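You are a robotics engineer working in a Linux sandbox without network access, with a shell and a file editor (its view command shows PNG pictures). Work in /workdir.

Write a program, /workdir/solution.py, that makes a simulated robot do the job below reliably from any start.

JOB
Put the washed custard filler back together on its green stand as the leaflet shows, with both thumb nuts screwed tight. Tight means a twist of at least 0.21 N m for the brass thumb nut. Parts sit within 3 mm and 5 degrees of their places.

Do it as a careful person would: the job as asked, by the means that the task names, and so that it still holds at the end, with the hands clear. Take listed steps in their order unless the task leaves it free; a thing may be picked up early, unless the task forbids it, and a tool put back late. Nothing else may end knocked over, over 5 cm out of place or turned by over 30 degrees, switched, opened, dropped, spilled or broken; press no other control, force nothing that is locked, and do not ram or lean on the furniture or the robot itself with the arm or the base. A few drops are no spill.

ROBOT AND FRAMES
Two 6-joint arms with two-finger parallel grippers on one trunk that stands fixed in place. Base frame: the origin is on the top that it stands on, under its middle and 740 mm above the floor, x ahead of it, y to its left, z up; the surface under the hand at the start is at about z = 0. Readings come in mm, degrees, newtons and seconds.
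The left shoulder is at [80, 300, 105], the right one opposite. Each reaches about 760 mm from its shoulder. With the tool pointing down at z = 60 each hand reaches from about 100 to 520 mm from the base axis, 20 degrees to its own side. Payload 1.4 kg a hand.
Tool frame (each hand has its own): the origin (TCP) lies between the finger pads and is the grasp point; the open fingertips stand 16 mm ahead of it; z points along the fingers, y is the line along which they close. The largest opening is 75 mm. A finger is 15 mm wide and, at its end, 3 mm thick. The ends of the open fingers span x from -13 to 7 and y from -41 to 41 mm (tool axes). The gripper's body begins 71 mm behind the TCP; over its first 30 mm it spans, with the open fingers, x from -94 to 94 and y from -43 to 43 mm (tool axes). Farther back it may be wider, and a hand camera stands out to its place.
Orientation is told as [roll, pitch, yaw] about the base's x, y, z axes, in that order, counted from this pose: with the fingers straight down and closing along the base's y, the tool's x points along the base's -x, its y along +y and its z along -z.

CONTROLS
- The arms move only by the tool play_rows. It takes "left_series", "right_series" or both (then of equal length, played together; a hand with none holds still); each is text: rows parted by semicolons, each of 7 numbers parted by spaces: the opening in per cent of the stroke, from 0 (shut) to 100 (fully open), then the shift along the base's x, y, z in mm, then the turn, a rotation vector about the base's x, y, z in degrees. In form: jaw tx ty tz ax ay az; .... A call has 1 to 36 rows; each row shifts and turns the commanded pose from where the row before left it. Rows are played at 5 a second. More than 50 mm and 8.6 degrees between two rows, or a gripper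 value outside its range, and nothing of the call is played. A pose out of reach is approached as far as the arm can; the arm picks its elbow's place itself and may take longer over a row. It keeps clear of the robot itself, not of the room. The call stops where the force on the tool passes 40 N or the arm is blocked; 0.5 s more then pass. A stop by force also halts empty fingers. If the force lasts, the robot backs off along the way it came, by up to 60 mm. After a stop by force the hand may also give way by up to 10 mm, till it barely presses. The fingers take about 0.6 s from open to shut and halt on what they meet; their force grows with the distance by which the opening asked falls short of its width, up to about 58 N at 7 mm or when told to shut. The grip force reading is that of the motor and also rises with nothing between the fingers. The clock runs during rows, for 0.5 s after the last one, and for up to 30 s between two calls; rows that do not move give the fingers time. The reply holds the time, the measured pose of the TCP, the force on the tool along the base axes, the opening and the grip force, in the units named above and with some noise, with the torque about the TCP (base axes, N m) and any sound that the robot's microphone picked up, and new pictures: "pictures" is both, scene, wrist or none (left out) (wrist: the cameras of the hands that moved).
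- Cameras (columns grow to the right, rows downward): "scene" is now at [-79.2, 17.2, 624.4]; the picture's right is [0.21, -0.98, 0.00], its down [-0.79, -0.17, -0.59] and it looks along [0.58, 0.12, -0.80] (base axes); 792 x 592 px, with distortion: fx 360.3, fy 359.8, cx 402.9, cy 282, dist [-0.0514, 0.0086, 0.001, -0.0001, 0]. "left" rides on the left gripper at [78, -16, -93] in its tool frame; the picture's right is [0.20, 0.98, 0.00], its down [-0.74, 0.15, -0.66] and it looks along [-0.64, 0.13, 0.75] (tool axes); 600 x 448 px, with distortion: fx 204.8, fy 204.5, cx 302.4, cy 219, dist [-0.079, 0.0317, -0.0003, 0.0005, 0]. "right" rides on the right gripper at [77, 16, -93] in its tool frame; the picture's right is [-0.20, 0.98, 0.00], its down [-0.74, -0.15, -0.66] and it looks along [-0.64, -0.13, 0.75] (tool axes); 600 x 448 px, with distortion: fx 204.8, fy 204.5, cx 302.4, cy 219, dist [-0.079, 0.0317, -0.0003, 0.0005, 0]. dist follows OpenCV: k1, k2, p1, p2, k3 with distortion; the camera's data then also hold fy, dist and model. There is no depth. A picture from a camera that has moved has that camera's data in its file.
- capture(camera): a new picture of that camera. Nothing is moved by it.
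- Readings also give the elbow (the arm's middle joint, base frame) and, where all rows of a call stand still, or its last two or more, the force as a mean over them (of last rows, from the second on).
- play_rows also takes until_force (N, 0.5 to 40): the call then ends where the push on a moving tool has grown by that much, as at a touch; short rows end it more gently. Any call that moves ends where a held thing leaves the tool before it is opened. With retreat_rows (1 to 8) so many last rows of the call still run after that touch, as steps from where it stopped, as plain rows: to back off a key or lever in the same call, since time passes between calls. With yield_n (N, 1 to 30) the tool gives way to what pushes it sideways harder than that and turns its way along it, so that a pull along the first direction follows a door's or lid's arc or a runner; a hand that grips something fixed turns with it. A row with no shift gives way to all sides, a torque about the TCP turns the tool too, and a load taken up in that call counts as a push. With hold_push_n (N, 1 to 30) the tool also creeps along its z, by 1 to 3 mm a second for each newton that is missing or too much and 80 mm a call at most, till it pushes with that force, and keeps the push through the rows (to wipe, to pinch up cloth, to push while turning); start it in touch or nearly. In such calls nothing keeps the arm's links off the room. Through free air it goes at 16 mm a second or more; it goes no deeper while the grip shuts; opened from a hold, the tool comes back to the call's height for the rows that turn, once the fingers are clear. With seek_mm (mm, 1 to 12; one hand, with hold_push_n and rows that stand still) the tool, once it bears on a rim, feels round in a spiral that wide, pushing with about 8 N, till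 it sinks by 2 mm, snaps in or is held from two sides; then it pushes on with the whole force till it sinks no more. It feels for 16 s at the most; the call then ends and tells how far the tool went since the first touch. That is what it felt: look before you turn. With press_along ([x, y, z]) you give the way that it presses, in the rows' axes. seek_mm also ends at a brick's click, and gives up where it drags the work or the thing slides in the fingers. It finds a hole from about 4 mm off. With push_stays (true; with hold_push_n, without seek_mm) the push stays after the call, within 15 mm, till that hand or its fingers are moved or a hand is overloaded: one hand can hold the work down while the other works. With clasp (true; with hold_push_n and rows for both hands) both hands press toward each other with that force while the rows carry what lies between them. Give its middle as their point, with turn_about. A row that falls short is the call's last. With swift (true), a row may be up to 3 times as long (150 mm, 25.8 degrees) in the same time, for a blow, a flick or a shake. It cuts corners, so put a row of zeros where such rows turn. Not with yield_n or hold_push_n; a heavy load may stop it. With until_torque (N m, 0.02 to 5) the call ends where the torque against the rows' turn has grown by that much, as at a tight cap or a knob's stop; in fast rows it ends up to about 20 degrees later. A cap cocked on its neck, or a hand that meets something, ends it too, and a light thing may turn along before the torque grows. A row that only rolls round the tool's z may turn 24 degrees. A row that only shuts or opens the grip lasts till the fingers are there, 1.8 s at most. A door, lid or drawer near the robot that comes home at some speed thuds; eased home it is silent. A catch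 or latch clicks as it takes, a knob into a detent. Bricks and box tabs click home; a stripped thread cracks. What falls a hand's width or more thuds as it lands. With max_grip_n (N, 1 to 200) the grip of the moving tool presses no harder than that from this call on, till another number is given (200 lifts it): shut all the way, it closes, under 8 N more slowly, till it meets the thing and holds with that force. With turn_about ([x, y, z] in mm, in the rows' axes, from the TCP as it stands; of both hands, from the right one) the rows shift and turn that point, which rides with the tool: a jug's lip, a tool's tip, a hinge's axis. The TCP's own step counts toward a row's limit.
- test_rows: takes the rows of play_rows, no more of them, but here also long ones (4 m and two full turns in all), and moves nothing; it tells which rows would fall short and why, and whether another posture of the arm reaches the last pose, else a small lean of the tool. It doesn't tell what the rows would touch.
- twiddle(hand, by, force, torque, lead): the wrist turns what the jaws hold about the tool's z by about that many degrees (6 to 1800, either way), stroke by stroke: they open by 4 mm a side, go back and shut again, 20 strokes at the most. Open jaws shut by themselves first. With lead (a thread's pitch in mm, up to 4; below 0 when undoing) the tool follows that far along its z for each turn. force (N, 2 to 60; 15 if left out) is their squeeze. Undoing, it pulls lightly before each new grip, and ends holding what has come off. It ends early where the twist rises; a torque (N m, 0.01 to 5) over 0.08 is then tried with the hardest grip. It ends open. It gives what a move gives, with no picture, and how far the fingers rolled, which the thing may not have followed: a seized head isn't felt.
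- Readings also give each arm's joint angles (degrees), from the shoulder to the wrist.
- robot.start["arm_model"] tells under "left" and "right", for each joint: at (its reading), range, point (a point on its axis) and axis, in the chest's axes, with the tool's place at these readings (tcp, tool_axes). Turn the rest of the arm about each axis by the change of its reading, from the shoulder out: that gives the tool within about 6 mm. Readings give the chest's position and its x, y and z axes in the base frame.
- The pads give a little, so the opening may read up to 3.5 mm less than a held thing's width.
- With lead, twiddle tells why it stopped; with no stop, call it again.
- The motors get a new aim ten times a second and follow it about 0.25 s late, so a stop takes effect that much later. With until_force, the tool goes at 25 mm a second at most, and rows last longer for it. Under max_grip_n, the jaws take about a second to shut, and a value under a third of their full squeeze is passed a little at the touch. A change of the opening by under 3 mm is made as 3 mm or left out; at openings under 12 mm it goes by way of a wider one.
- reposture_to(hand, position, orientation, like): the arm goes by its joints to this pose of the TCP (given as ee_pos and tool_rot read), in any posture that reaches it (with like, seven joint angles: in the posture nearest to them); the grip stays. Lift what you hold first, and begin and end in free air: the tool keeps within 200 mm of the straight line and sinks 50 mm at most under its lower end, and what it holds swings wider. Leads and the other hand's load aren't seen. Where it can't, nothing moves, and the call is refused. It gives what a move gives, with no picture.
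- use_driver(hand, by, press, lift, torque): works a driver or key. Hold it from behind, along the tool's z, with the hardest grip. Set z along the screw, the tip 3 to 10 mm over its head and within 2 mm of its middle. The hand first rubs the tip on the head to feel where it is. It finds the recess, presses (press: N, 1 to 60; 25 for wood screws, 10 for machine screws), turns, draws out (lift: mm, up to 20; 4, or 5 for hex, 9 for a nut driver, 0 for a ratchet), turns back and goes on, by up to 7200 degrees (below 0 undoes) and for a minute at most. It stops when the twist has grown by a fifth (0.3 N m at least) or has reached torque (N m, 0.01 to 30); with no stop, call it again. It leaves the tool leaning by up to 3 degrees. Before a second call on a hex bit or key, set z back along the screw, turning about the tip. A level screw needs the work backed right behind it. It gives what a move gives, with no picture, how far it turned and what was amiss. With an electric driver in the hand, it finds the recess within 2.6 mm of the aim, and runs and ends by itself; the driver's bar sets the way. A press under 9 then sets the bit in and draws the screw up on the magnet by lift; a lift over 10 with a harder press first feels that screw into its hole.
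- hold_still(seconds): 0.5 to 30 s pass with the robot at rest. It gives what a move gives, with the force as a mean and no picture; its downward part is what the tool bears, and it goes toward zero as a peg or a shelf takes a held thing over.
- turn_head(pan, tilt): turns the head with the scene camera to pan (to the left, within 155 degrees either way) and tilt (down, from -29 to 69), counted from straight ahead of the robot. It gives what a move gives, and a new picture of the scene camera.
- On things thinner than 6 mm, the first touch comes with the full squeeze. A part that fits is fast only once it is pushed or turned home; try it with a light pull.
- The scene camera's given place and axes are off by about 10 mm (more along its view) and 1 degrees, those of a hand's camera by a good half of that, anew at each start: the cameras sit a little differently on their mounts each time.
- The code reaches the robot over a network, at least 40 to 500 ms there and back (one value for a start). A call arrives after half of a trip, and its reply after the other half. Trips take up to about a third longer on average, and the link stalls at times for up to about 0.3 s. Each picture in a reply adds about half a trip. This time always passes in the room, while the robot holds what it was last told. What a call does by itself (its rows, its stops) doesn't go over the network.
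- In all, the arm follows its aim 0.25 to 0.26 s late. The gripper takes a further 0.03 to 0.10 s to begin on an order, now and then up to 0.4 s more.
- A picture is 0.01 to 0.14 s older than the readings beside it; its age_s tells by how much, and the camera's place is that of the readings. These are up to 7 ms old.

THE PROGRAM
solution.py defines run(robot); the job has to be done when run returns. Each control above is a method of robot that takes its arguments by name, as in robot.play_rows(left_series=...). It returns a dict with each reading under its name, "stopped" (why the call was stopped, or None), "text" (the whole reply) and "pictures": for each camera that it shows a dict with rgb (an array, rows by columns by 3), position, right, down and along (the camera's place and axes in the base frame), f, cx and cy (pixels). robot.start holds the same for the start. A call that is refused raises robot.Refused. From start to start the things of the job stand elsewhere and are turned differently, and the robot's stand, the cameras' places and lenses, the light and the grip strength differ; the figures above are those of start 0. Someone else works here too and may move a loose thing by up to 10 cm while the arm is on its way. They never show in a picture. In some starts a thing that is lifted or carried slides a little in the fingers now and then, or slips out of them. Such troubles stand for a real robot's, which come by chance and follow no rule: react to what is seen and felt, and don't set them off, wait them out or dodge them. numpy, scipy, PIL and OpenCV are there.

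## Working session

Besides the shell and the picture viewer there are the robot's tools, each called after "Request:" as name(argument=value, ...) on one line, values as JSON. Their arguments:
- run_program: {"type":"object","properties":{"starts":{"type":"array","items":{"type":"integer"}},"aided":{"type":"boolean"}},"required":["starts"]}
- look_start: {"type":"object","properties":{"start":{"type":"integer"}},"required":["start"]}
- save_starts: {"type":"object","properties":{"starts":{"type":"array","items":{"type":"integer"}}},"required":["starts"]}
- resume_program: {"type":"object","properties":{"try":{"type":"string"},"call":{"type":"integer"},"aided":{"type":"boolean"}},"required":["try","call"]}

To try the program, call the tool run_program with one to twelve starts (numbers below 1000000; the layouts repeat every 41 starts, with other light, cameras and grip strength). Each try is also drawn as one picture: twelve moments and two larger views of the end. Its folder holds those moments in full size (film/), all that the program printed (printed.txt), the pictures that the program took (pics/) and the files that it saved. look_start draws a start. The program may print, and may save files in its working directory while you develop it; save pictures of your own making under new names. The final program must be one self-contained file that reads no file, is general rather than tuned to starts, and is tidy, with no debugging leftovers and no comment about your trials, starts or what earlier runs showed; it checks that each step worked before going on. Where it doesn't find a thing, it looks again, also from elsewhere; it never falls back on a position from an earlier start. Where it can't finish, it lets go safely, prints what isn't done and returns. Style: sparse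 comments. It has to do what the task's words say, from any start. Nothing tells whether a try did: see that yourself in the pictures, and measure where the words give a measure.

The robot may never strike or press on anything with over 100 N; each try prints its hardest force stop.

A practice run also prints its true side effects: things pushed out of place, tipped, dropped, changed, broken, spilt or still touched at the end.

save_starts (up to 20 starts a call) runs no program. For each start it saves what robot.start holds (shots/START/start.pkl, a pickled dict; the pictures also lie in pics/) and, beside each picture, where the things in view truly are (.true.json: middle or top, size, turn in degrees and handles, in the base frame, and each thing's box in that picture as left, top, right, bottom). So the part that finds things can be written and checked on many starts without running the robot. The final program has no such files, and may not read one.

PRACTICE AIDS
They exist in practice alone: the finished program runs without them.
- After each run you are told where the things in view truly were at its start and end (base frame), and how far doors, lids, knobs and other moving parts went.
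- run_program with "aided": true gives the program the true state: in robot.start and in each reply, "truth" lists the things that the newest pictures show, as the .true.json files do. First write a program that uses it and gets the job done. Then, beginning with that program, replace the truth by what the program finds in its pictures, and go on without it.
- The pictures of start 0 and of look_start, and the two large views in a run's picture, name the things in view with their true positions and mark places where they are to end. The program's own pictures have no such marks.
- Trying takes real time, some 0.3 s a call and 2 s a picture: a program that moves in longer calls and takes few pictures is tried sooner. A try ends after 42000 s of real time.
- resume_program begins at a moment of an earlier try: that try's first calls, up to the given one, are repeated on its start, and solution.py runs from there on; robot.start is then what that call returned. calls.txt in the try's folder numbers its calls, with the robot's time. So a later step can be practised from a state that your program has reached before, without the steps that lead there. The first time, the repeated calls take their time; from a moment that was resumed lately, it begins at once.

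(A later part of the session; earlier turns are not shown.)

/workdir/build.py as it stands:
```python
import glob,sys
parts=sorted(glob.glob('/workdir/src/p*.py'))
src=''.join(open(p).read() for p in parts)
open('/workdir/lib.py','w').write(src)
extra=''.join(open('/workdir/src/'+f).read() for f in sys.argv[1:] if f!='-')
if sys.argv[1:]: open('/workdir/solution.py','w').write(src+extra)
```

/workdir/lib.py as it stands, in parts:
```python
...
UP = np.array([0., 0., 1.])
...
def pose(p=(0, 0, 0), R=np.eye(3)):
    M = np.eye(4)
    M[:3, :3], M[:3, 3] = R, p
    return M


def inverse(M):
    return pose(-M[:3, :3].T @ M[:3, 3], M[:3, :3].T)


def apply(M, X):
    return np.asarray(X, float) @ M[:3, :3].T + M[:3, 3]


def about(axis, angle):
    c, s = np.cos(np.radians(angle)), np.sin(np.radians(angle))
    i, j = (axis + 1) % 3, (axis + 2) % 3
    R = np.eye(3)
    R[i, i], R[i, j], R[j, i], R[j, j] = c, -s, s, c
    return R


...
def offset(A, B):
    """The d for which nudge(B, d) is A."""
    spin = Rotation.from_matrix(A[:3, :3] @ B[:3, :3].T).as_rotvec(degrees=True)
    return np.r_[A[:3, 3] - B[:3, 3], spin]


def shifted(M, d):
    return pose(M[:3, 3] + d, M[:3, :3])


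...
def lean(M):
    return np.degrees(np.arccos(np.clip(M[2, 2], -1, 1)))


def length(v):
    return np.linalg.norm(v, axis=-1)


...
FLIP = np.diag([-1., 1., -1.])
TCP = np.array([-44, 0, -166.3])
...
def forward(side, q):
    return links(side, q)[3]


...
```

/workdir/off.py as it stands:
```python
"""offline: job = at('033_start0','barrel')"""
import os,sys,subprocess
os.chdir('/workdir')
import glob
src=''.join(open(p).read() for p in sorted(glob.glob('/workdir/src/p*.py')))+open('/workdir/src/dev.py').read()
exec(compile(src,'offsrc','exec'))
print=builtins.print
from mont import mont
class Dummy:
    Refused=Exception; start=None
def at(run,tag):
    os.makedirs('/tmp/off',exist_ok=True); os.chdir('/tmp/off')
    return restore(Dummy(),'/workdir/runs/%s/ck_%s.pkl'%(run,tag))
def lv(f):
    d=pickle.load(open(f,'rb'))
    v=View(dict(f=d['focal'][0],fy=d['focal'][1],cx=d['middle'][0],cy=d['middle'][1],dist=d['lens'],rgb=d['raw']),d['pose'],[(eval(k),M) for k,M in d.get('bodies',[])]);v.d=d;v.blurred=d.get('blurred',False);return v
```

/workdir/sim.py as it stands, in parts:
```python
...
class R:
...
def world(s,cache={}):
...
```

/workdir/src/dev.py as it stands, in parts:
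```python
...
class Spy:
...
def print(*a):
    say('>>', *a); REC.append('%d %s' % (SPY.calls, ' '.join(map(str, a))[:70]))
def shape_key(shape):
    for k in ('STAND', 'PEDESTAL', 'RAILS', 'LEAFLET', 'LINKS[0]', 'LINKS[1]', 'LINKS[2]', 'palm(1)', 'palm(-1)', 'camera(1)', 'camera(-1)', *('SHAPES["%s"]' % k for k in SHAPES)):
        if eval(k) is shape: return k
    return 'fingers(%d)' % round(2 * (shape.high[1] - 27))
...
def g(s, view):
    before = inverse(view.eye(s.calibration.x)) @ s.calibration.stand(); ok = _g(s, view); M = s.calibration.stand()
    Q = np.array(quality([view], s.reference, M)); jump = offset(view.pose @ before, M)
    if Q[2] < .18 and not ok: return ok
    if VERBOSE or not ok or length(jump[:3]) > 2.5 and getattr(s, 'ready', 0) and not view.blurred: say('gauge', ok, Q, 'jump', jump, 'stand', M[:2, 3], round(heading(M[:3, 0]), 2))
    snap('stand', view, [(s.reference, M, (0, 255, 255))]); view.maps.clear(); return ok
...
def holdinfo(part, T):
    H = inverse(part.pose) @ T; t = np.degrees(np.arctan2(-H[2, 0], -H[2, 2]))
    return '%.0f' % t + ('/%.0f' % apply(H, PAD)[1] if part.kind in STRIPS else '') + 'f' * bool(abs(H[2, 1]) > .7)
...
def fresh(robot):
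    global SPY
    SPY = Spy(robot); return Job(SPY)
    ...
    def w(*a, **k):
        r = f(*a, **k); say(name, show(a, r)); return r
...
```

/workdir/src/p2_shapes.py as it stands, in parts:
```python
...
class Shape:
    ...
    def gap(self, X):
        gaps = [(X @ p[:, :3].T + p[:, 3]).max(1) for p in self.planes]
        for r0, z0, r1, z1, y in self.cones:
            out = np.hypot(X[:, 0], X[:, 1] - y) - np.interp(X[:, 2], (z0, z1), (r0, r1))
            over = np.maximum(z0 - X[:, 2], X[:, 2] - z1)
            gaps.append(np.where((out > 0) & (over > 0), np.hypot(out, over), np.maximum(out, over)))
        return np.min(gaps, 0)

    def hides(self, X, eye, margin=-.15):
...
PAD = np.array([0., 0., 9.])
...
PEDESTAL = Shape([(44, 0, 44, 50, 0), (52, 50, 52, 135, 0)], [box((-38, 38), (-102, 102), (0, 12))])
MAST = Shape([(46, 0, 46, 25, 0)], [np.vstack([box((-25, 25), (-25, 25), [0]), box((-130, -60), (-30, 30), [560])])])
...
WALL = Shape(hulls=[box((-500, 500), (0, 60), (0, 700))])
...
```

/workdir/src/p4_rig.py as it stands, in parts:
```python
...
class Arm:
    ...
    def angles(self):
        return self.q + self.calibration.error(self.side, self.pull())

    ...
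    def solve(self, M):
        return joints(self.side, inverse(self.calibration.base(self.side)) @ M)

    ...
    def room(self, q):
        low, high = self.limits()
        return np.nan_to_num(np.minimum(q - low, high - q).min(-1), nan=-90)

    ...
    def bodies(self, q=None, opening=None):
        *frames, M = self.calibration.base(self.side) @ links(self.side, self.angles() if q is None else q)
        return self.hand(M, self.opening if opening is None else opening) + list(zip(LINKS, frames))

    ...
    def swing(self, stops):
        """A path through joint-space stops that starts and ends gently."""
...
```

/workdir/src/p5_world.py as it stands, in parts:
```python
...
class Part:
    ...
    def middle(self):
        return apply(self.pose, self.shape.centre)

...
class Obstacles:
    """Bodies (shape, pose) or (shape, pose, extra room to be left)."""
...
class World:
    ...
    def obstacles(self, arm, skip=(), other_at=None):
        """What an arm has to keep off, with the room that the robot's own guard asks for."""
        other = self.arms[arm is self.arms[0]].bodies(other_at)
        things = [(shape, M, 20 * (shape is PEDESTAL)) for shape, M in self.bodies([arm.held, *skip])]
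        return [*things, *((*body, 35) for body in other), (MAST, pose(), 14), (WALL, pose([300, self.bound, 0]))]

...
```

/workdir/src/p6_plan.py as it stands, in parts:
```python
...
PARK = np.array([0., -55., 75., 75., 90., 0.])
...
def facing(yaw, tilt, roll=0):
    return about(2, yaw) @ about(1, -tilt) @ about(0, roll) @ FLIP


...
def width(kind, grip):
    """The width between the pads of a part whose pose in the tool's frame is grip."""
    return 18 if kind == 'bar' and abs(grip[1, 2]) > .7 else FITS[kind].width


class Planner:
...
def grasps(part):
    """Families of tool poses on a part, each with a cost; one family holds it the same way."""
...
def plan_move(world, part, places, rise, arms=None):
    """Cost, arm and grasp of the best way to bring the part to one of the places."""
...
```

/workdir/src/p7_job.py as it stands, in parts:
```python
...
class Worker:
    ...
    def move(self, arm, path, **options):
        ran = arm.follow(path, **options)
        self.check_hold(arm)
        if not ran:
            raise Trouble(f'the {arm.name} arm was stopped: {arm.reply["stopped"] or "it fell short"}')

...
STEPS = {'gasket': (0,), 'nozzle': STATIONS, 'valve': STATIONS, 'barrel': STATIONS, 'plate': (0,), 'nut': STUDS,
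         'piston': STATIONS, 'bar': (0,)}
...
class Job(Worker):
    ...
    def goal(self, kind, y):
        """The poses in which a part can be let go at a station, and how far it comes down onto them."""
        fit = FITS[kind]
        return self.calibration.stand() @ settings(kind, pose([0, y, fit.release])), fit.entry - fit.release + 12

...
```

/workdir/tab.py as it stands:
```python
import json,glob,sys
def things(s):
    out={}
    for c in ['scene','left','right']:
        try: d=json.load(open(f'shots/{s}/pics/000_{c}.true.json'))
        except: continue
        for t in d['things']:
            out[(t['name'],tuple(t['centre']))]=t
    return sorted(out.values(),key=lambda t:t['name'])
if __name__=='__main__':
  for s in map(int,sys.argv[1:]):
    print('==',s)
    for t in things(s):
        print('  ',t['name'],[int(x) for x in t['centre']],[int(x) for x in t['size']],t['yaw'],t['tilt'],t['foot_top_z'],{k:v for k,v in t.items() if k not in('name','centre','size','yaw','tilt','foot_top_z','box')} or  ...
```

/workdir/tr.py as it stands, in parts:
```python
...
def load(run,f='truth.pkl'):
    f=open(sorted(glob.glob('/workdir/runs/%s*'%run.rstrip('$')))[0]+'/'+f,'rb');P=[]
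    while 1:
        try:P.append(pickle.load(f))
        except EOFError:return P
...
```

```bash
cd /workdir && cat > why.py <<'EOF'
from sim import *
def names(pl,arm,q,op):
    B=pl.world.obstacles(arm,pl.skip,PARK);parts=arm.bodies(q,op);parts[0]=(parts[0][0],shifted(parts[0][1],7*UP));R=[]
    for n,b in zip('fingers palm camera upper fore wrist'.split(),parts):
        R.append((apply(b[1],b[0].corners)[:,2].min(),n,'floor'))
        for o in B:
            if n=='upper' and o[0] is PEDESTAL: continue
            R.append((Obstacles([o]).gap([b],30,False),n,'WALL' if o[0] is WALL else 'MAST' if o[0] is MAST else shape_key(o[0])))
        if n not in('upper','fore'): R.append((Obstacles([(*parts[3],14)]).gap([b],30,False),n,'upper'))
    return min(R)
if __name__=='__main__':
  for a in sys.argv[1:]:
    s,kind=a.split(':');job=world(int(s));w=job.world
    for p in [p for p in w.parts if p.kind==kind]:
        if min(plan_move(w,p,*job.goal(kind,y))[0] for y in STEPS[kind])<np.inf: continue
        print(a,p.middle().round(),'lean %.0f'%lean(p.pose),'near',[(o.kind,*o.middle()[:2].round().astype(int).tolist()) for o in w.parts if o is not p and length(o.middle()-p.middle())<150])
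        for arm in job.arms:
            pl=Planner(w,arm,[p],PARK);pl.skip=[p];L=[]
            for cost,tools in grasps(p):
                for T in tools:
                    q=arm.solve(T)
                    if arm.room(q)>0: g=names(pl,arm,q,width(kind,inverse(T)@p.pose)+18);L.append((round(g[0]),g[1],g[2],holdinfo(p,T),round(float(arm.room(q))),round(float(arm.room(arm.solve(shifted(T,40*UP))))),q.round().astype(int).tolist()))
            if L: print('  ',arm.name,len(L));[print('     ',l) for l in sorted(L)[::-1][:4]]
EOF
python why.py 2:nozzle 11:nozzle 24:nozzle 27:nozzle 10:nut 36:nut 13:barrel 36:barrel 22:bar 23:bar
```

```text
2:nozzle [151. 276.  26.] lean 0 near [('piston', 154, 171), ('nozzle', 233, 226)]
   left 165
      (-1, 'fingers', 'PEDESTAL', '-22', 12, 2, [-8, -8, 136, 72, 83, 19])
      (-2, 'camera', 'upper', '-38', 8, -2, [-11, 9, 131, 77, 80, 13])
      (-2, 'camera', 'upper', '-31', 10, 0, [-10, 2, 133, 75, 81, 16])
      (-4, 'fingers', 'upper', '-12', 15, 5, [-5, -19, 140, 70, 85, 23])
   right 26
      (-25, 'fingers', 'LINKS[0]', '53', 33, 23, [71, 53, 55, 41, 45, -48])
      (-29, 'fingers', 'LINKS[0]', '53', 50, 45, [73, 43, 73, 20, 56, -31])
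      (-30, 'fingers', 'LINKS[0]', '45', 16, -90, [73, 59, 38, 56, 52, -51])
      (-33, 'fingers', 'LINKS[0]', '45', 38, 29, [75, 48, 60, 36, 61, -34])
11:nozzle [150. 271.  26.] lean 0 near [('barrel', 215, 274), ('valve', 295, 300), ('nut', 205, 172)]
   left 160
      (-3, 'camera', 'upper', '-22', 12, 2, [-2, -7, 136, 73, 83, 17])
      (-3, 'camera', 'upper', '-12', 15, 5, [1, -18, 139, 70, 86, 20])
      (-4, 'fingers', 'upper', '-22', 13, 2, [-10, -10, 138, 72, 81, 23])
      (-4, 'fingers', 'PEDESTAL', '-31', 11, 0, [-13, 0, 135, 74, 79, 19])
   right 31
      (-7, 'fingers', 'SHAPES["barrel"]', '-38', 3, 3, [67, 61, 44, 62, 54, 112])
      (-8, 'fingers', 'LINKS[0]', '-31', 3, -90, [69, 65, 32, 72, 61, 112])
      (-21, 'fingers', 'LINKS[0]', '53', 20, 3, [70, 59, 42, 54, 42, -58])
      (-25, 'fingers', 'LINKS[0]', '53', 44, 40, [72, 45, 69, 27, 50, -39])
24:nozzle [149. 311.  26.] lean 0 near [('valve', 295, 300)]
   left 159
      (-6, 'camera', 'upper', '-12', 14, 4, [-24, -19, 140, 70, 86, 19])
      (-7, 'camera', 'upper', '-22', 12, 2, [-27, -8, 136, 73, 84, 15])
      (-8, 'fingers', 'PEDESTAL', '-38', 9, -2, [-39, 7, 133, 76, 78, 15])
      (-8, 'fingers', 'PEDESTAL', '-31', 10, 0, [-37, -1, 135, 75, 80, 18])
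   right 16
      (-36, 'fingers', 'LINKS[0]', '53', 3, -90, [73, 68, 25, 54, 46, -47])
      (-41, 'fingers', 'LINKS[0]', '53', 36, 27, [74, 52, 58, 26, 57, -30])
      (-44, 'fingers', 'LINKS[0]', '45', 15, -90, [76, 61, 37, 46, 62, -33])
      (-46, 'fingers', 'LINKS[0]', '53', 48, 41, [77, 46, 70, 14, 70, -16])
27:nozzle [ 77. 434.  13.] lean 78 near [('barrel', 84, 560)]
   left 55
      (-7, 'fingers', 'PEDESTAL', '-80', 19, 9, [-76, -10, 139, 66, 89, -77])
      (-8, 'fingers', 'PEDESTAL', '80', 19, 9, [-102, -10, 139, 66, 96, 77])
      (-8, 'fingers', 'PEDESTAL', '-90', 20, 9, [-67, -6, 139, 65, 96, -68])
      (-8, 'fingers', 'PEDESTAL', '-70', 18, 8, [-85, -11, 139, 67, 81, -86])
10:nut [ 45. 170.   8.] lean 0 near [('bar', 109, 97)]
   left 178
      (-6, 'wrist', 'MAST', '-22', 20, 10, [94, 8, 130, 64, 89, 3])
      (-6, 'fingers', 'PEDESTAL', '-22', 21, 11, [87, 7, 131, 64, 86, 11])
      (-7, 'fingers', 'PEDESTAL', '-31', 16, 7, [86, 16, 126, 69, 84, 9])
      (-8, 'camera', 'upper', '-12', 26, 15, [89, -4, 137, 59, 87, 13])
   right 128
      (-7, 'fingers', 'PEDESTAL', '38', 65, 63, [89, 24, 106, 13, 81, -12])
      (-7, 'fingers', 'PEDESTAL', '31', 59, 51, [90, 28, 96, 26, 82, -13])
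      (-8, 'fingers', 'PEDESTAL', '24', 47, 39, [91, 34, 85, 38, 84, -13])
      (-9, 'palm', 'LINKS[0]', '17', 36, 27, [92, 40, 73, 49, 91, 2])
36:nut [ 75. 174.   8.] lean 0 near [('barrel', 151, 297), ('nozzle', 148, 194), ('nut', 164, 76)]
   left 179
      (-4, 'fingers', 'PEDESTAL', '-31', 16, 6, [87, 16, 125, 69, 92, -3])
      (-5, 'palm', 'MAST', '-38', 12, 3, [87, 23, 121, 73, 92, -3])
      (-6, 'camera', 'upper', '-22', 20, 11, [86, 7, 131, 64, 91, -3])
      (-10, 'fingers', 'PEDESTAL', '-31', 16, 6, [79, 16, 125, 69, 88, 3])
   right 126
      (-4, 'fingers', 'PEDESTAL', '38', 66, 64, [88, 24, 105, 12, 89, -2])
      (-5, 'fingers', 'PEDESTAL', '31', 60, 52, [88, 29, 95, 25, 89, -2])
      (-5, 'fingers', 'PEDESTAL', '24', 48, 39, [88, 34, 84, 37, 89, -2])
      (-11, 'fingers', 'PEDESTAL', '53', 49, 54, [83, 20, 122, -12, 73, -14])
13:barrel [157. 259.  31.] lean 0 near [('piston', 110, 129), ('valve', 245, 370), ('valve', 245, 300), ('valve', 245, 230), ('rack', 275, 300)]
   left 174
      (6, 'camera', 'upper', '-22', 13, 3, [0, -6, 135, 72, 82, 21])
      (4, 'camera', 'upper', '-31', 10, 0, [-2, 3, 131, 75, 80, 17])
      (2, 'palm', 'SHAPES["rack"]', '-38', 8, -2, [-3, 11, 129, 77, 78, 15])
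      (2, 'fingers', 'upper', '-12', 16, 6, [4, -17, 138, 69, 85, 25])
   right 35
      (-3, 'palm', 'STAND', '-38', 7, 7, [66, 60, 44, 64, 53, 108])
      (-4, 'fingers', 'STAND', '-31', 7, -90, [68, 64, 34, 73, 60, 108])
      (-6, 'fingers', 'LINKS[0]', '53', 21, 4, [69, 58, 43, 58, 40, -63])
      (-9, 'fingers', 'LINKS[0]', '45', 1, -90, [71, 67, 23, 72, 48, -64])
36:barrel [151. 297.  31.] lean 0 near [('valve', 295, 330), ('nozzle', 148, 194), ('nut', 75, 174)]
   left 161
      (-8, 'fingers', 'PEDESTAL', '-22', 12, 2, [-23, -9, 137, 72, 82, 20])
      (-8, 'camera', 'upper', '-12', 14, 4, [-13, -18, 139, 70, 87, 17])
      (-9, 'fingers', 'PEDESTAL', '-38', 8, -2, [-27, 8, 132, 77, 79, 14])
      (-9, 'fingers', 'PEDESTAL', '-31', 10, 0, [-26, 0, 134, 75, 80, 17])
   right 18
      (-33, 'fingers', 'LINKS[0]', '53', 12, -90, [72, 63, 34, 52, 44, -50])
      (-42, 'fingers', 'LINKS[0]', '53', 40, 33, [73, 49, 62, 26, 55, -32])
      (-45, 'fingers', 'LINKS[0]', '45', 23, 8, [75, 56, 45, 43, 60, -35])
      (-46, 'fingers', 'LINKS[0]', '53', 52, 46, [76, 43, 74, 13, 67, -18])
22:bar [ 518. -149.   16.] lean 45 near [('plate', 395, -110)]
   left 155
      (4, 'fingers', 'floor', '96/58f', 38, 38, [47, 52, 69, 16, 103, -76])
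      (4, 'fingers', 'floor', '96/44f', 39, 39, [48, 53, 67, 17, 104, -75])
      (4, 'fingers', 'floor', '96/30f', 40, 37, [50, 54, 64, 18, 105, -74])
      (4, 'fingers', 'floor', '96/-58f', 14, -2, [58, 69, 36, 34, 111, -68])
   right 91
      (4, 'fingers', 'floor', '90/58f', 51, 51, [36, 41, 86, 20, 123, -41])
      (4, 'fingers', 'floor', '90/44f', 51, 51, [35, 38, 90, 17, 123, -41])
      (4, 'fingers', 'floor', '90/30f', 52, 52, [34, 36, 95, 15, 122, -42])
      (4, 'fingers', 'floor', '90/15f', 52, 52, [33, 33, 99, 13, 122, -43])
23:bar [ 525. -415.   16.] lean 43 near [('plate', 395, -410)]
   right 209
      (4, 'fingers', 'floor', '97/58f', 21, 21, [-11, 20, 126, -12, 94, 94])
      (4, 'fingers', 'floor', '97/44f', 23, 23, [-13, 20, 126, -12, 92, 92])
      (4, 'fingers', 'floor', '97/30f', 24, 24, [-15, 19, 126, -12, 90, 90])
      (4, 'fingers', 'floor', '97/15f', 26, 26, [-18, 20, 126, -12, 89, 89])
```

```bash
cd /workdir && ls runs/038*/ runs/037*/; head -c 2500 runs/038*/printed.txt; head -c 1500 runs/038*/log.txt; cat src/x2.py
```

```text
runs/037_start0/:
calls.txt
film.png
o
plays.pkl
printed.txt
solution.py
v

runs/038_start0/:
calls.txt
film.png
guard.pkl
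plays.pkl
printed.txt
solution.py
ped {'ped': np.float64(27.040359879332698), 'mast': 150, 'other': 150, 'upper': np.float64(37.448232034447074)} every row is in reach ['stopped', 'text', 'every row is in reach', 'pictures']
ped {'ped': np.float64(19.15657585301905), 'mast': np.float64(72.08616011921794), 'other': 150, 'upper': np.float64(22.763896661356767)} every row is in reach ['stopped', 'text', 'every row is in reach', 'pictures']
mast {'ped': 150, 'mast': np.float64(39.481889992360614), 'other': 150, 'upper': np.float64(149.90706304276785)} every row is in reach ['stopped', 'text', 'every row is in reach', 'pictures']
mast {'ped': np.float64(127.85022606490134), 'mast': np.float64(8.238333609828118), 'other': np.float64(121.11851657898595), 'upper': np.float64(147.23968319710403)} every row is in reach ['stopped', 'text', 'every row is in reach', 'pictures']
other {'ped': 150, 'mast': np.float64(78.94223011309518), 'other': np.float64(48.312235128025975), 'upper': 150} every row is in reach ['stopped', 'text', 'every row is in reach', 'pictures']
other {'ped': 150, 'mast': np.float64(135.19418929321714), 'other': np.float64(69.1976215855636), 'upper': np.float64(116.64193066181372)} every row is in reach ['stopped', 'text', 'every row is in reach', 'pictures']
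upper {'ped': np.float64(88.05352482687343), 'mast': 150, 'other': 150, 'upper': np.float64(32.39736266095291)} every row is in reach ['stopped', 'text', 'every row is in reach', 'pictures']
upper {'ped': np.float64(69.84903422827738), 'mast': 150, 'other': 150, 'upper': np.float64(56.28122266391779)} every row is in reach ['stopped', 'text', 'every row is in reach', 'pictures']
def show(job, arm, part):
    w = job.world; other = job.arms[arm is job.arms[0]]
    best = None
    for k in range(4000):
        R = facing(-arm.side * RNG.uniform(20, 70), RNG.uniform(60, 90), RNG.uniform(-10, 10))
        M = pose([RNG.uniform(300, 420), RNG.uniform(-30, 30), RNG.uniform(300, 380)], R)
        q = arm.solve(M)
        if leeway(q) > 5 and Planner(w, arm).gap(q, arm.opening, 61) > 60: break
    job.travel(arm, q, picture=True); view = w.wrist_view(arm); w.bodies()
    keep('own_' + part.kind, view, M=part.pose)
    mount = job.calibration.mount(other.side)
    for el in (0, -35, -70, 45):
        w.bodies(); pl = Planner(w, other); mid = part.middle(); found = None
        view = View(job.robot.start['pictures'][other.name], pose())
        for k in range(30000):
            az, e = RNG.uniform(0, 360), el + RNG.uniform(-1, 1) * (6 + k / 1200)
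            d = part.pose[:3, :3] @ about(2, az) @ about(1, -e) @ [1, 0, 0]
            far = RNG.uniform(1, 1.3) * {'bar': 90, 'piston': 85}.get(part.kind, 60) * (1 + k / 40000)
            ray = np.array([RNG.uniform(-.5, .5), RNG.uniform(-.7, -.2), 1]); ray /= length(ray)
            C = Rotation.align_vectors([-d], [ray])[0].as_matrix(); C = turn(d * RNG.uniform(0, 360)) @ C
            cam = pose(mid + far * d, C); M = cam @ inverse(mount); q = other.solve(M)
            if not leeway(q) > 3: continue
            view.pose, view.bodies = cam, other.hand(M, other.opening)[:2] + arm.hand(arm.tool(), arm.opening)
            if visible_edges(view, part.shape, part.pose)[2] < (.6 if part.kind != 'bar' else .4): continue
            if pl.gap(q, other.opening, 15) > 14: found = q; break
        if found is None: say('no view', el); continue
        try: job.travel(other, found, 20, picture=True)
        except Trouble as t: say(t); continue
        view = w.wrist_view(other); keep('show_' + part.kind, view, M=part.pose); snap('show', view, [(part.shape, part.pose, (0, 255, 255))]); say('view', part.kind, round(e), round(far))
    job.park(other)
def run(robot):
    global VERBOSE
    job = restore(robot, '/workdir/runs/011_start0/ck_ready.pkl'); w = job.world; VERBOSE = False
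    for kind in ('nozzle', 'valve', 'barrel', 'piston', 'nut', 'bar'):
        try:
            opts = [(plan_move(w, arm, p, np.array([p.pose]), 45)[0], k, j) for k, arm in enumerate(job.arms) for j, p in enumerate(w.parts) if p.kind == kind]
            c, k, j = min(opts); arm, part = job.arms[k], w.parts[j]; say(kind, c, arm.name)
            job.pick(arm, part, lambda: plan_move(w, arm, part, np.array([part.pose]), 45))
            T = arm.tool(); q = arm.angles(); say('opening', arm.opening)
            show(job, arm, part)
            job.travel(arm, q); arm.settle(shifted(T, -3 * UP), 1); job.slide(arm, shifted(T, -38 * UP), 4)
            arm.set_jaw(open_width(kind)); w.bodies(); part.arm = arm.held = None
            job.slide(arm, shifted(arm.tool(), 50 * UP), 6)
        except Trouble as t:
            say('trouble', t); returnhead: cannot open 'runs/038*/log.txt' for reading: No such file or directory
```

```bash
cd /workdir && ls shots/24/pics shots/10/pics; python - <<'EOF'
import cv2,numpy as np,glob
ims=[]
for s in (24,36,10,27,22,23):
    f=glob.glob('/workdir/shots/%d/pics/*scene.png'%s)[0];im=cv2.imread(f)
    c=im[290:590,60:420] if s not in(22,23) else im[130:380,430:730] if s==22 else im[150:400,492:792]
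    ims.append(cv2.resize(c,(540,450),interpolation=cv2.INTER_CUBIC))
cv2.imwrite('/tmp/a.png',np.vstack([np.hstack(ims[:3]),np.hstack(ims[3:])]))
EOF
```

```text
shots/10/pics:
000_left.json
000_left.png
000_left.true.json
000_right.json
000_right.png
000_right.true.json
000_scene.json
000_scene.png
000_scene.true.json

shots/24/pics:
000_left.json
000_left.png
000_left.true.json
000_right.json
000_right.png
000_right.true.json
000_scene.json
000_scene.png
000_scene.true.json
```

View /tmp/a.png

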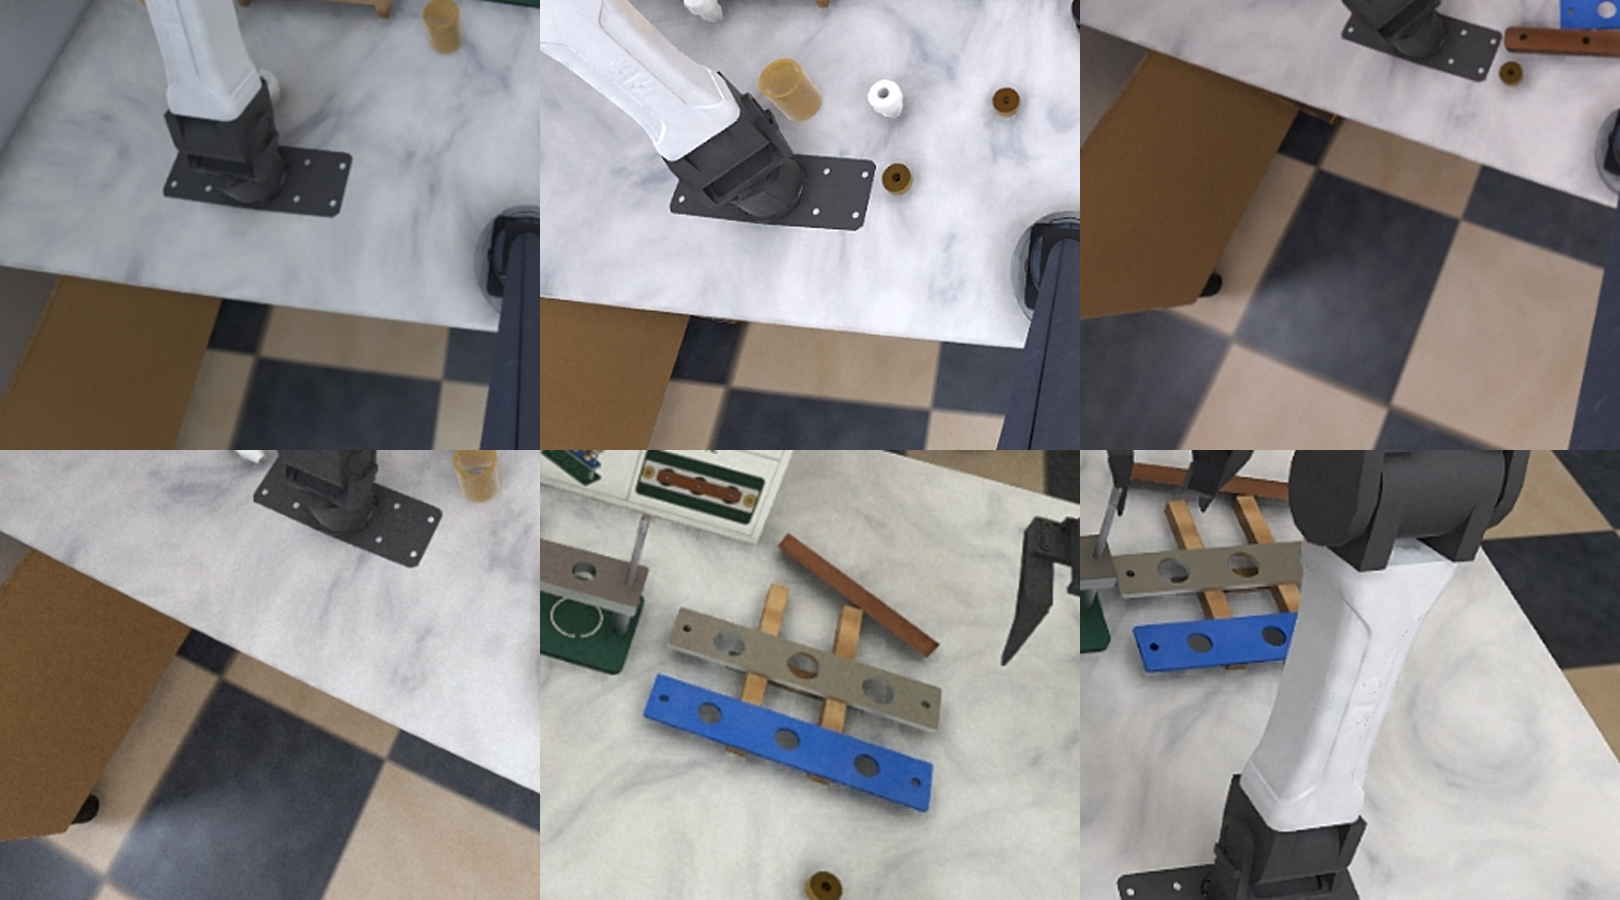

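```bash
cd /workdir && sed -n '/^def run/,$p' runs/038_start0/solution.py | tail -32; python - <<'EOF'
import pickle
G=pickle.load(open('/workdir/runs/038_start0/guard.pkl','rb'));print(len(G));n=0
for g in G:
    t=str(g)
    if 'every row' not in t and n<4: print(t[:900]);n+=1
EOF
```

```text
def run(robot):
    job = fresh(robot); w = job.world
    for arm in job.arms:
        job.move(arm, arm.swing([arm.angles(), arm.angles() - [0, 30, 0, 0, 0, 0], PARK]))
    out = []
    rng = np.random.default_rng(1)
    for arm in job.arms[::-1]:
        other = job.arms[arm is job.arms[0]]
        obs = dict(ped=Obstacles([(PEDESTAL, pose([60, 300 * arm.side, 0]))]), mast=Obstacles([(MAST, pose())]), other=Obstacles(other.bodies(other.aim)))
        def gaps(q):
            b = arm.bodies(q, 75); g = {k: o.gap(b[:3] + b[4:], 150, False) for k, o in obs.items()}
            g['upper'] = Obstacles([b[3]]).gap(b[:3] + b[5:], 150, False); return g
        for key in ('ped', 'mast', 'other', 'upper'):
            n = 0
            while n < (60 if arm.side < 0 else 25):
                q = rng.uniform([-100, -70, 40, -30, 40, -100], [140, 70, 168, 84, 140, 100])
                M = forward(arm.side, q)
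                if not 10 < M[2, 3] < 320 or not 0 < 180 - lean(M) < 60 or M[0, 3] < 0: continue
                g = gaps(q)
                if not (0 < g[key] < (70 if key != 'other' else 110)) or min(v for k, v in g.items() if k != key) < g[key] + (-5 if key in ('ped', 'upper') else 20): continue
                q0 = np.r_[q[0] if key in ('ped', 'upper') else 0, -10, 100, 60, q[4], q[5]]
                way = [arm.aim, *np.linspace(arm.aim, q0, 4)[1:], *np.linspace(q0, q, 13)[1:]]
                rows = [np.r_[100, offset(forward(arm.side, b), forward(arm.side, a))] for a, b in zip(way, way[1:])]
                r = robot.test_rows(**{arm.name + '_series': ';'.join(' '.join(f'{v:.4f}' for v in row) for row in rows)})
                if n < 2 and arm.side < 0: print(key, g, r['text'][:600], list(r))
                out.append(dict(side=arm.side, key=key, way=way, text=r['text'], g=g, other=other.aim)); n += 1
    pickle.dump(out, open('guard.pkl', 'wb'))
340
{'side': -1, 'key': 'ped', 'way': [array([ -0.55, -56.11, 111.31,  64.04,  90.75,  -0.95]), array([ 26.86457616, -40.74      , 107.54      ,  62.69333333,
        90.24123305,  27.86803268]), array([ 54.27915232, -25.37      , 103.77      ,  61.34666667,
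        89.73246609,  56.68606535]), array([ 81.69372848, -10.        , 100.        ,  60.        ,
        89.22369914,  85.50409803]), array([ 81.69372848,  -8.10821889, 102.47759307,  61.69992405,
        89.22369914,  85.50409803]), array([ 81.69372848,  -6.21643778, 104.95518613,  63.39984809,
        89.22369914,  85.50409803]), array([ 81.69372848,  -4.32465667, 107.4327792 ,  65.09977214,
        89.22369914,  85.50409803]), array([ 81.69372848,  -2.43287555, 109.91037227,  66.79969619,
        89.22369914,  85.50409803]), array([ 81.69372848,  -0.54109444, 112.38796534,  68.49962024,
        89.22369914,  85.50409803]), array([ 
{'side': -1, 'key': 'ped', 'way': [array([ -0.55, -56.11, 111.31,  64.04,  90.75,  -0.95]), array([  7.25162246, -40.74      , 107.54      ,  62.69333333,
        84.66977129,  29.83959963]), array([ 15.05324492, -25.37      , 103.77      ,  61.34666667,
        78.58954258,  60.62919926]), array([ 22.85486739, -10.        , 100.        ,  60.        ,
        72.50931386,  91.4187989 ]), array([ 22.85486739, -13.10688037, 103.3664433 ,  61.2870098 ,
        72.50931386,  91.4187989 ]), array([ 22.85486739, -16.21376074, 106.73288659,  62.57401959,
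        72.50931386,  91.4187989 ]), array([ 22.85486739, -19.32064111, 110.09932989,  63.86102939,
        72.50931386,  91.4187989 ]), array([ 22.85486739, -22.42752149, 113.46577318,  65.14803919,
        72.50931386,  91.4187989 ]), array([ 22.85486739, -25.53440186, 116.83221648,  66.43504898,
        72.50931386,  91.4187989 ]), array([ 
{'side': -1, 'key': 'ped', 'way': [array([ -0.55, -56.11, 111.31,  64.04,  90.75,  -0.95]), array([-3.24757231e+01, -4.07400000e+01,  1.07540000e+02,  6.26933333e+01,
        8.52865370e+01,  1.56757952e-02]), array([-64.40144617, -25.37      , 103.77      ,  61.34666667,
        79.82307394,   0.98135159]), array([-96.32716926, -10.        , 100.        ,  60.        ,
        74.35961091,   1.94702739]), array([-96.32716926, -12.7763869 , 105.4554575 ,  55.57763295,
        74.35961091,   1.94702739]), array([-96.32716926, -15.55277381, 110.91091501,  51.1552659 ,
        74.35961091,   1.94702739]), array([-96.32716926, -18.32916071, 116.36637251,  46.73289885,
        74.35961091,   1.94702739]), array([-96.32716926, -21.10554761, 121.82183002,  42.3105318 ,
        74.35961091,   1.94702739]), array([-96.32716926, -23.88193451, 127.27728752,  37.88816475,
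        74.35961091,   1.94
{'side': -1, 'key': 'ped', 'way': [array([ -0.55, -56.11, 111.31,  64.04,  90.75,  -0.95]), array([-30.24785393, -40.74      , 107.54      ,  62.69333333,
        95.43385635,  21.57090697]), array([-59.94570786, -25.37      , 103.77      ,  61.34666667,
       100.1177127 ,  44.09181394]), array([-89.64356179, -10.        , 100.        ,  60.        ,
       104.80156905,  66.61272091]), array([-89.64356179, -10.90475706, 103.51767726,  60.14781088,
       104.80156905,  66.61272091]), array([-89.64356179, -11.80951413, 107.03535453,  60.29562175,
       104.80156905,  66.61272091]), array([-89.64356179, -12.71427119, 110.55303179,  60.44343263,
       104.80156905,  66.61272091]), array([-89.64356179, -13.61902826, 114.07070906,  60.59124351,
       104.80156905,  66.61272091]), array([-89.64356179, -14.52378532, 117.58838632,  60.73905439,
       104.80156905,  66.61272091]), array([-
```

```bash
cd /workdir && python - <<'EOF'
import pickle
G=pickle.load(open('/workdir/runs/038_start0/guard.pkl','rb'));seen=set()
import re
for g in G:
    k=re.sub(r'[-\d.]+','#',g['text'])[-160:]
    if k not in seen and len(seen)<7: seen.add(k);print(g['key'],g['text'][:700],'\n')
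EOF
```

```text
ped every row is in reach 

ped right hand would fall short: row 5, 6, 7, 8, 9, 10, 11, 12, 13, 14, 15 (row 5: the arm would meet the robot's body; short by 17.0 mm and 4.0 degrees; no clear posture reaches the last pose from here) 

ped right hand would fall short: row 15 (row 15: the arm would meet the robot's body; short by 8.0 mm and 1.0 degrees; no clear posture reaches the last pose from here; it does with the tool turned by [-6.0, 13.0, 4.0] degrees about the base axes) 

ped right hand would fall short: row 15 (row 15: the arm would meet the robot's body; short by 22.0 mm and 3.0 degrees; no clear posture reaches the last pose from here) 

ped right hand would fall short: row 14, 15 (row 14: the arm would meet the robot's body; short by 19.0 mm and 1.0 degrees; another posture of the arm reaches the last pose) 

ped right hand would fall short: row 13, 14, 15 (row 13: the arm would meet the robot's body; short by 24.0 mm and 7.0 degrees; no clear posture reaches the last pose from here) 

ped right hand would fall short: row 3, 4, 5, 6, 7, 8, 9, 10, 11, 12, 13, 14, 15 (row 3: the arm would meet the robot's body; short by 39.0 mm and 3.0 degrees; another posture of the arm reaches the last pose) 
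```

```bash
cd /workdir && cat > /tmp/gen.py <<'EOF'
from sim import *
from why import names
job=world(0);w=job.world;w.parts=[];w.fixtures={};w.has_stand=False;w.bound=900;job.calibration.x[:60]=0;out=[];rng=np.random.default_rng(2)
while len(out)<520:
    arm=job.arms[len(out)>=440];pl=Planner(w,arm,[],PARK);pl.skip=[]
    az=rng.choice([-90,-90,-20,0,0,90])+rng.uniform(-25,25) if arm.side>0 else -90+rng.uniform(-15,50);d=about(2,az)[:,0];z=rng.choice([12,12,20,45,45,70,100,130]);op=rng.choice([36,44,56])
    R=facing((az if arm.side>0 else 90)+rng.uniform(-110,110)*rng.choice([.4,1]),rng.uniform(-45,15) if arm.side>0 else rng.uniform(0,55))
    at=lambda r:arm.solve(pose([60,300,z]+r*d-R@PAD,R))
    rs=np.arange(260,60,-4.);Q=np.array([at(r) for r in rs]);ok=arm.room(Q)>1
    if ok.sum()<10: continue
    g=np.array([Obstacles([b for b in w.obstacles(arm,[],PARK)]).gap(arm.bodies(q,op)[:3],40,False) if o else np.nan for q,o in zip(Q,ok)])
    g2=np.array([pl.gap(q,op,40,7) if o else np.nan for q,o in zip(Q,ok)]);u=np.array([Obstacles([(*arm.bodies(q,op)[3],14)]).gap(arm.bodies(q,op)[:3],40,False) if o else np.nan for q,o in zip(Q,ok)]);g=np.minimum(g,u)
    b=np.flatnonzero(g<-20);a=np.flatnonzero(g>10)
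    if not len(b) or not len(a): continue
    b=b[0];a=a[a<b]
    if not len(a) or not ok[a[-1]:b].all() or not g2[a[-1]]>0: continue
    a=a[-1];line_=[at(r) for r in np.linspace(rs[a],rs[b],27)];q0=np.r_[line_[0][0],-10,100,60,line_[0][4:]]
    out.append(dict(side=arm.side,op=op,way=[*np.linspace(PARK,q0,4)[1:],*np.linspace(q0,line_[0],7)[1:-1],*line_],az=az,z=z,r=(rs[a],rs[b])))
pickle.dump(out,open('/workdir/guard_in.pkl','wb'))
EOF
time ./py /tmp/gen.py && cat > src/x1.py <<'EOF'

def run(robot):
    job = fresh(robot)
    for arm in job.arms:
        job.move(arm, arm.swing([arm.angles(), arm.angles() - [0, 30, 0, 0, 0, 0], PARK]))
    out = pickle.load(open('/workdir/guard_in.pkl', 'rb'))
    for t in out:
        arm = job.arms[t['side'] < 0]; way = [arm.aim, *t['way']]
        rows = [np.r_[t['op'] / .75, offset(forward(arm.side, b), forward(arm.side, a))] for a, b in zip(way, way[1:])]
        try: t['text'] = robot.test_rows(**{arm.name + '_series': ';'.join(' '.join(f'{v:.4f}' for v in row) for row in rows)})['text']
        except robot.Refused as e: t['text'] = 'refused ' + str(e)
    pickle.dump(out, open('guard.pkl', 'wb'))
EOF
python build.py dev.py x1.py
```

```text
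real	0m40.713s
user	0m40.812s
sys	0m0.091s
```

Request:
run_program(starts=[0], aided=true)

```text
start 0: the program crashed; ended at 5 s after 1 calls; force stops 0; side effects: none; picture: runs/051_start0/film.png
truly, at the start (base frame, mm): custard filler stand middle [315.0, 50.0, 84.0], turned -90.0 degrees; white nozzle middle [408.0, 368.0, 26.0], turned 17.0 degrees; white nozzle middle [209.0, 99.0, 26.0], turned -172.0 degrees; white nozzle middle [131.0, 104.0, 26.0], turned -152.0 degrees; blue gasket middle [255.0, -260.0, 18.0], turned -90.0 degrees; red valve middle [245.0, 420.0, 42.0], turned -90.0 degrees; red valve middle [245.0, 350.0, 42.0], turned -90.0 degrees; red valve middle [245.0, 280.0, 42.0], turned -90.0 degrees; amber barrel middle [355.0, 473.0, 31.0], turned 30.0 degrees; amber barrel middle [208.0, 32.0, 31.0], turned 175.0 degrees; amber barrel middle [167.0, 487.0, 31.0], turned -76.0 degrees; clamp plate middle [345.0, -260.0, 19.0], turned -90.0 degrees; wooden push bar middle [460.0, -266.0, 21.0], turned 52.0 degrees; black piston middle [490.0, -60.0, 44.0], turned -4.0 degrees; black piston middle [452.0, 250.0, 44.0], turned -57.0 degrees; black piston middle [461.0, 91.0, 44.0], turned 20.0 degrees
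truly, at the end (base frame, mm): custard filler stand middle [315.0, 50.0, 84.0], turned -90.0 degrees; white nozzle middle [408.0, 368.0, 26.0], turned 17.0 degrees; white nozzle middle [209.0, 99.0, 26.0], turned -172.0 degrees; white nozzle middle [131.0, 104.0, 26.0], turned -152.0 degrees; blue gasket middle [255.0, -260.0, 18.0], turned -90.0 degrees; red valve middle [245.0, 420.0, 42.0], turned -90.0 degrees; red valve middle [245.0, 350.0, 42.0], turned -90.0 degrees; red valve middle [245.0, 280.0, 42.0], turned -90.0 degrees; amber barrel middle [355.0, 473.0, 31.0], turned 30.0 degrees; amber barrel middle [208.0, 32.0, 31.0], turned 175.0 degrees; amber barrel middle [167.0, 487.0, 31.0], turned -76.0 degrees; clamp plate middle [345.0, -260.0, 19.0], turned -90.0 degrees; wooden push bar middle [460.0, -266.0, 21.0], turned 52.0 degrees; black piston middle [490.0, -60.0, 44.0], turned -4.0 degrees; black piston middle [452.0, 250.0, 44.0], turned -57.0 degrees; black piston middle [461.0, 91.0, 44.0], turned 20.0 degrees
Traceback (most recent call last):
  File "solution.py", line 2246, in run
    job.move(arm, arm.swing([arm.angles(), arm.angles() - [0, 30, 0, 0, 0, 0], PARK]))
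    ~~~~~~~~^^^^^^^^^^^^^^^^^^^^^^^^^^^^^^^^^^^^^^^^^^^^^^^^^^^^^^^^^^^^^^^^^^^^^^^^^^
  File "solution.py", line 1500, in move
    raise Trouble(f'the {arm.name} arm was stopped: {arm.reply["stopped"] or "it fell short"}')
<run_path>.Trouble: the left arm was stopped: it fell short
```

```bash
cd /workdir && cat runs/051_start0/log.txt 2>/dev/null; python - <<'EOF'
import pickle
f=open('/workdir/runs/051_start0/plays.pkl','rb');d=pickle.load(f);print(d['aim'].round(),d['q'].round())
EOF
cat > /tmp/pk.py <<'EOF'
from sim import *
job=world(0);w=job.world;job.calibration.x[:60]=0;eye=np.array([-79,17,624.]);os.chdir('/workdir')
X=np.array([t['centre'] for s in range(41) for t in things(s) if 'stand' not in t['name']],float)
G=np.array([[x,y,20] for x in range(30,690,20) for y in range(-470,720,20) if min(length([x-60,y-300]),length([x-60,y+300]))>85],float)
def hid(arm,q,X):
    h=np.zeros(len(X),bool)
    for s,M in arm.bodies(q,60): L=inverse(M);h|=s.hides(apply(L,X),apply(L,eye),3)
    return h
arm=job.arms[0];R=[]
for q in [(0,-55,110,64,90,0),(0,-55,75,75,90,0),*product((-45,-30,-15,0,15),(-75,-65,-55,-45,-35,-25,-15),range(30,150,10),(-20,10,40,64,80),[90],[0])]:
    q=np.array(q,float);M=forward(1,q);wv=M[:3,3]-M[:3,:3]@FLIP@TCP-[60,300,105];r=wv@about(2,-q[0])[:,0]
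    P=np.vstack([apply(M,s.corners) for s,M in arm.bodies(q,60)])
    if len(R)<2 or 30<r<110 and M[2,3]>250: R.append((hid(arm,q,G).mean(),hid(arm,q,X).mean(),q.tolist(),round(r),M[:3,3].round().tolist(),'x %d y %d..%d z %d'%(P[:,0].min(),P[:,1].min(),P[:,1].max(),P[:,2].max())))
for r in R[:2]+sorted(R[2:])[:10]+sorted([r for r in R[2:] if r[2][0]==0])[:25]: print('%.3f %.3f'%r[:2],*r[2:])
EOF
./py /tmp/pk.py
```

```text
[ -1. -56.  75.  74.  91.  -1.] [179. -12.  81. 197.  90. 179.]
0.174 0.104 [0.0, -55.0, 110.0, 64.0, 90.0, 0.0] 35 [219.0, 300.0, 291.0] x -221 y 243..357 z 492
0.037 0.011 [0.0, -55.0, 75.0, 75.0, 90.0, 0.0] -95 [127.0, 300.0, 442.0] x -240 y 243..357 z 546
0.033 0.011 [15.0, -45.0, 100.0, -20.0, 90.0, 0.0] 42 [228.0, 255.0, 653.0] x -194 y 206..408 z 669
0.033 0.011 [15.0, -45.0, 100.0, 10.0, 90.0, 0.0] 67 [288.0, 239.0, 543.0] x -194 y 195..408 z 600
0.037 0.008 [0.0, -45.0, 100.0, -20.0, 90.0, 0.0] 42 [233.0, 300.0, 653.0] x -191 y 243..357 z 669
0.037 0.008 [0.0, -45.0, 100.0, 10.0, 90.0, 0.0] 67 [296.0, 300.0, 543.0] x -191 y 243..357 z 600
0.038 0.005 [-15.0, -45.0, 90.0, 40.0, 90.0, 0.0] 38 [260.0, 354.0, 484.0] x -203 y 189..394 z 572
0.041 0.010 [0.0, -45.0, 90.0, 40.0, 90.0, 0.0] 38 [267.0, 300.0, 484.0] x -200 y 243..357 z 572
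0.049 0.016 [15.0, -35.0, 70.0, 40.0, 90.0, 0.0] 31 [257.0, 247.0, 576.0] x -175 y 205..403 z 649
0.049 0.007 [-15.0, -45.0, 100.0, -20.0, 90.0, 0.0] 42 [228.0, 345.0, 653.0] x -194 y 191..393 z 669
0.049 0.007 [-15.0, -45.0, 100.0, 10.0, 90.0, 0.0] 67 [288.0, 361.0, 543.0] x -194 y 191..404 z 600
0.049 0.018 [0.0, -35.0, 70.0, 40.0, 90.0, 0.0] 31 [263.0, 300.0, 576.0] x -171 y 243..357 z 649
0.037 0.008 [0.0, -45.0, 100.0, -20.0, 90.0, 0.0] 42 [233.0, 300.0, 653.0] x -191 y 243..357 z 669
0.037 0.008 [0.0, -45.0, 100.0, 10.0, 90.0, 0.0] 67 [296.0, 300.0, 543.0] x -191 y 243..357 z 600
0.041 0.010 [0.0, -45.0, 90.0, 40.0, 90.0, 0.0] 38 [267.0, 300.0, 484.0] x -200 y 243..357 z 572
0.049 0.018 [0.0, -35.0, 70.0, 40.0, 90.0, 0.0] 31 [263.0, 300.0, 576.0] x -171 y 243..357 z 649
0.050 0.018 [0.0, -35.0, 80.0, -20.0, 90.0, 0.0] 31 [201.0, 300.0, 736.0] x -165 y 243..357 z 752
0.050 0.018 [0.0, -35.0, 80.0, 10.0, 90.0, 0.0] 60 [281.0, 300.0, 639.0] x -165 y 243..357 z 677
0.050 0.018 [0.0, -35.0, 80.0, 40.0, 90.0, 0.0] 73 [303.0, 300.0, 514.0] x -165 y 243..357 z 601
0.052 0.018 [0.0, -35.0, 90.0, -20.0, 90.0, 0.0] 77 [269.0, 300.0, 683.0] x -156 y 243..357 z 698
0.052 0.018 [0.0, -35.0, 90.0, 10.0, 90.0, 0.0] 102 [331.0, 300.0, 573.0] x -156 y 243..357 z 629
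0.057 0.010 [0.0, -55.0, 110.0, 10.0, 90.0, 0.0] 37 [266.0, 300.0, 508.0] x -221 y 243..357 z 565
0.059 0.020 [0.0, -35.0, 70.0, 64.0, 90.0, 0.0] 33 [250.0, 300.0, 475.0] x -171 y 243..357 z 599
0.062 0.015 [0.0, -45.0, 110.0, -20.0, 90.0, 0.0] 82 [291.0, 300.0, 588.0] x -179 y 243..357 z 608
0.068 0.026 [0.0, -45.0, 100.0, 40.0, 90.0, 0.0] 73 [295.0, 300.0, 417.0] x -191 y 243..357 z 524
0.069 0.044 [0.0, -45.0, 90.0, 64.0, 90.0, 0.0] 34 [237.0, 300.0, 388.0] x -200 y 243..357 z 551
0.072 0.018 [0.0, -45.0, 110.0, 10.0, 90.0, 0.0] 101 [334.0, 300.0, 469.0] x -179 y 243..357 z 543
0.072 0.021 [0.0, -25.0, 50.0, 64.0, 90.0, 0.0] 32 [259.0, 300.0, 552.0] x -135 y 243..357 z 644
0.074 0.020 [0.0, -35.0, 90.0, 40.0, 90.0, 0.0] 109 [330.0, 300.0, 446.0] x -156 y 243..357 z 554
0.076 0.029 [0.0, -35.0, 80.0, 64.0, 90.0, 0.0] 69 [272.0, 300.0, 417.0] x -165 y 243..357 z 580
0.077 0.023 [0.0, -25.0, 60.0, 10.0, 90.0, 0.0] 52 [261.0, 300.0, 718.0] x -131 y 243..357 z 737
0.077 0.023 [0.0, -25.0, 60.0, 40.0, 90.0, 0.0] 71 [303.0, 300.0, 599.0] x -131 y 243..357 z 672
0.078 0.023 [0.0, -25.0, 60.0, 64.0, 90.0, 0.0] 73 [290.0, 300.0, 498.0] x -131 y 243..357 z 622
0.080 0.024 [0.0, -25.0, 70.0, -20.0, 90.0, 0.0] 71 [241.0, 300.0, 759.0] x -125 y 243..357 z 775
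0.080 0.024 [0.0, -25.0, 70.0, 10.0, 90.0, 0.0] 100 [321.0, 300.0, 662.0] x -125 y 243..357 z 700
0.082 0.028 [0.0, -55.0, 120.0, -20.0, 90.0, 0.0] 53 [261.0, 300.0, 553.0] x -209 y 243..357 z 572
0.090 0.026 [0.0, -25.0, 60.0, 80.0, 90.0, 0.0] 67 [259.0, 300.0, 438.0] x -131 y 243..357 z 624
```

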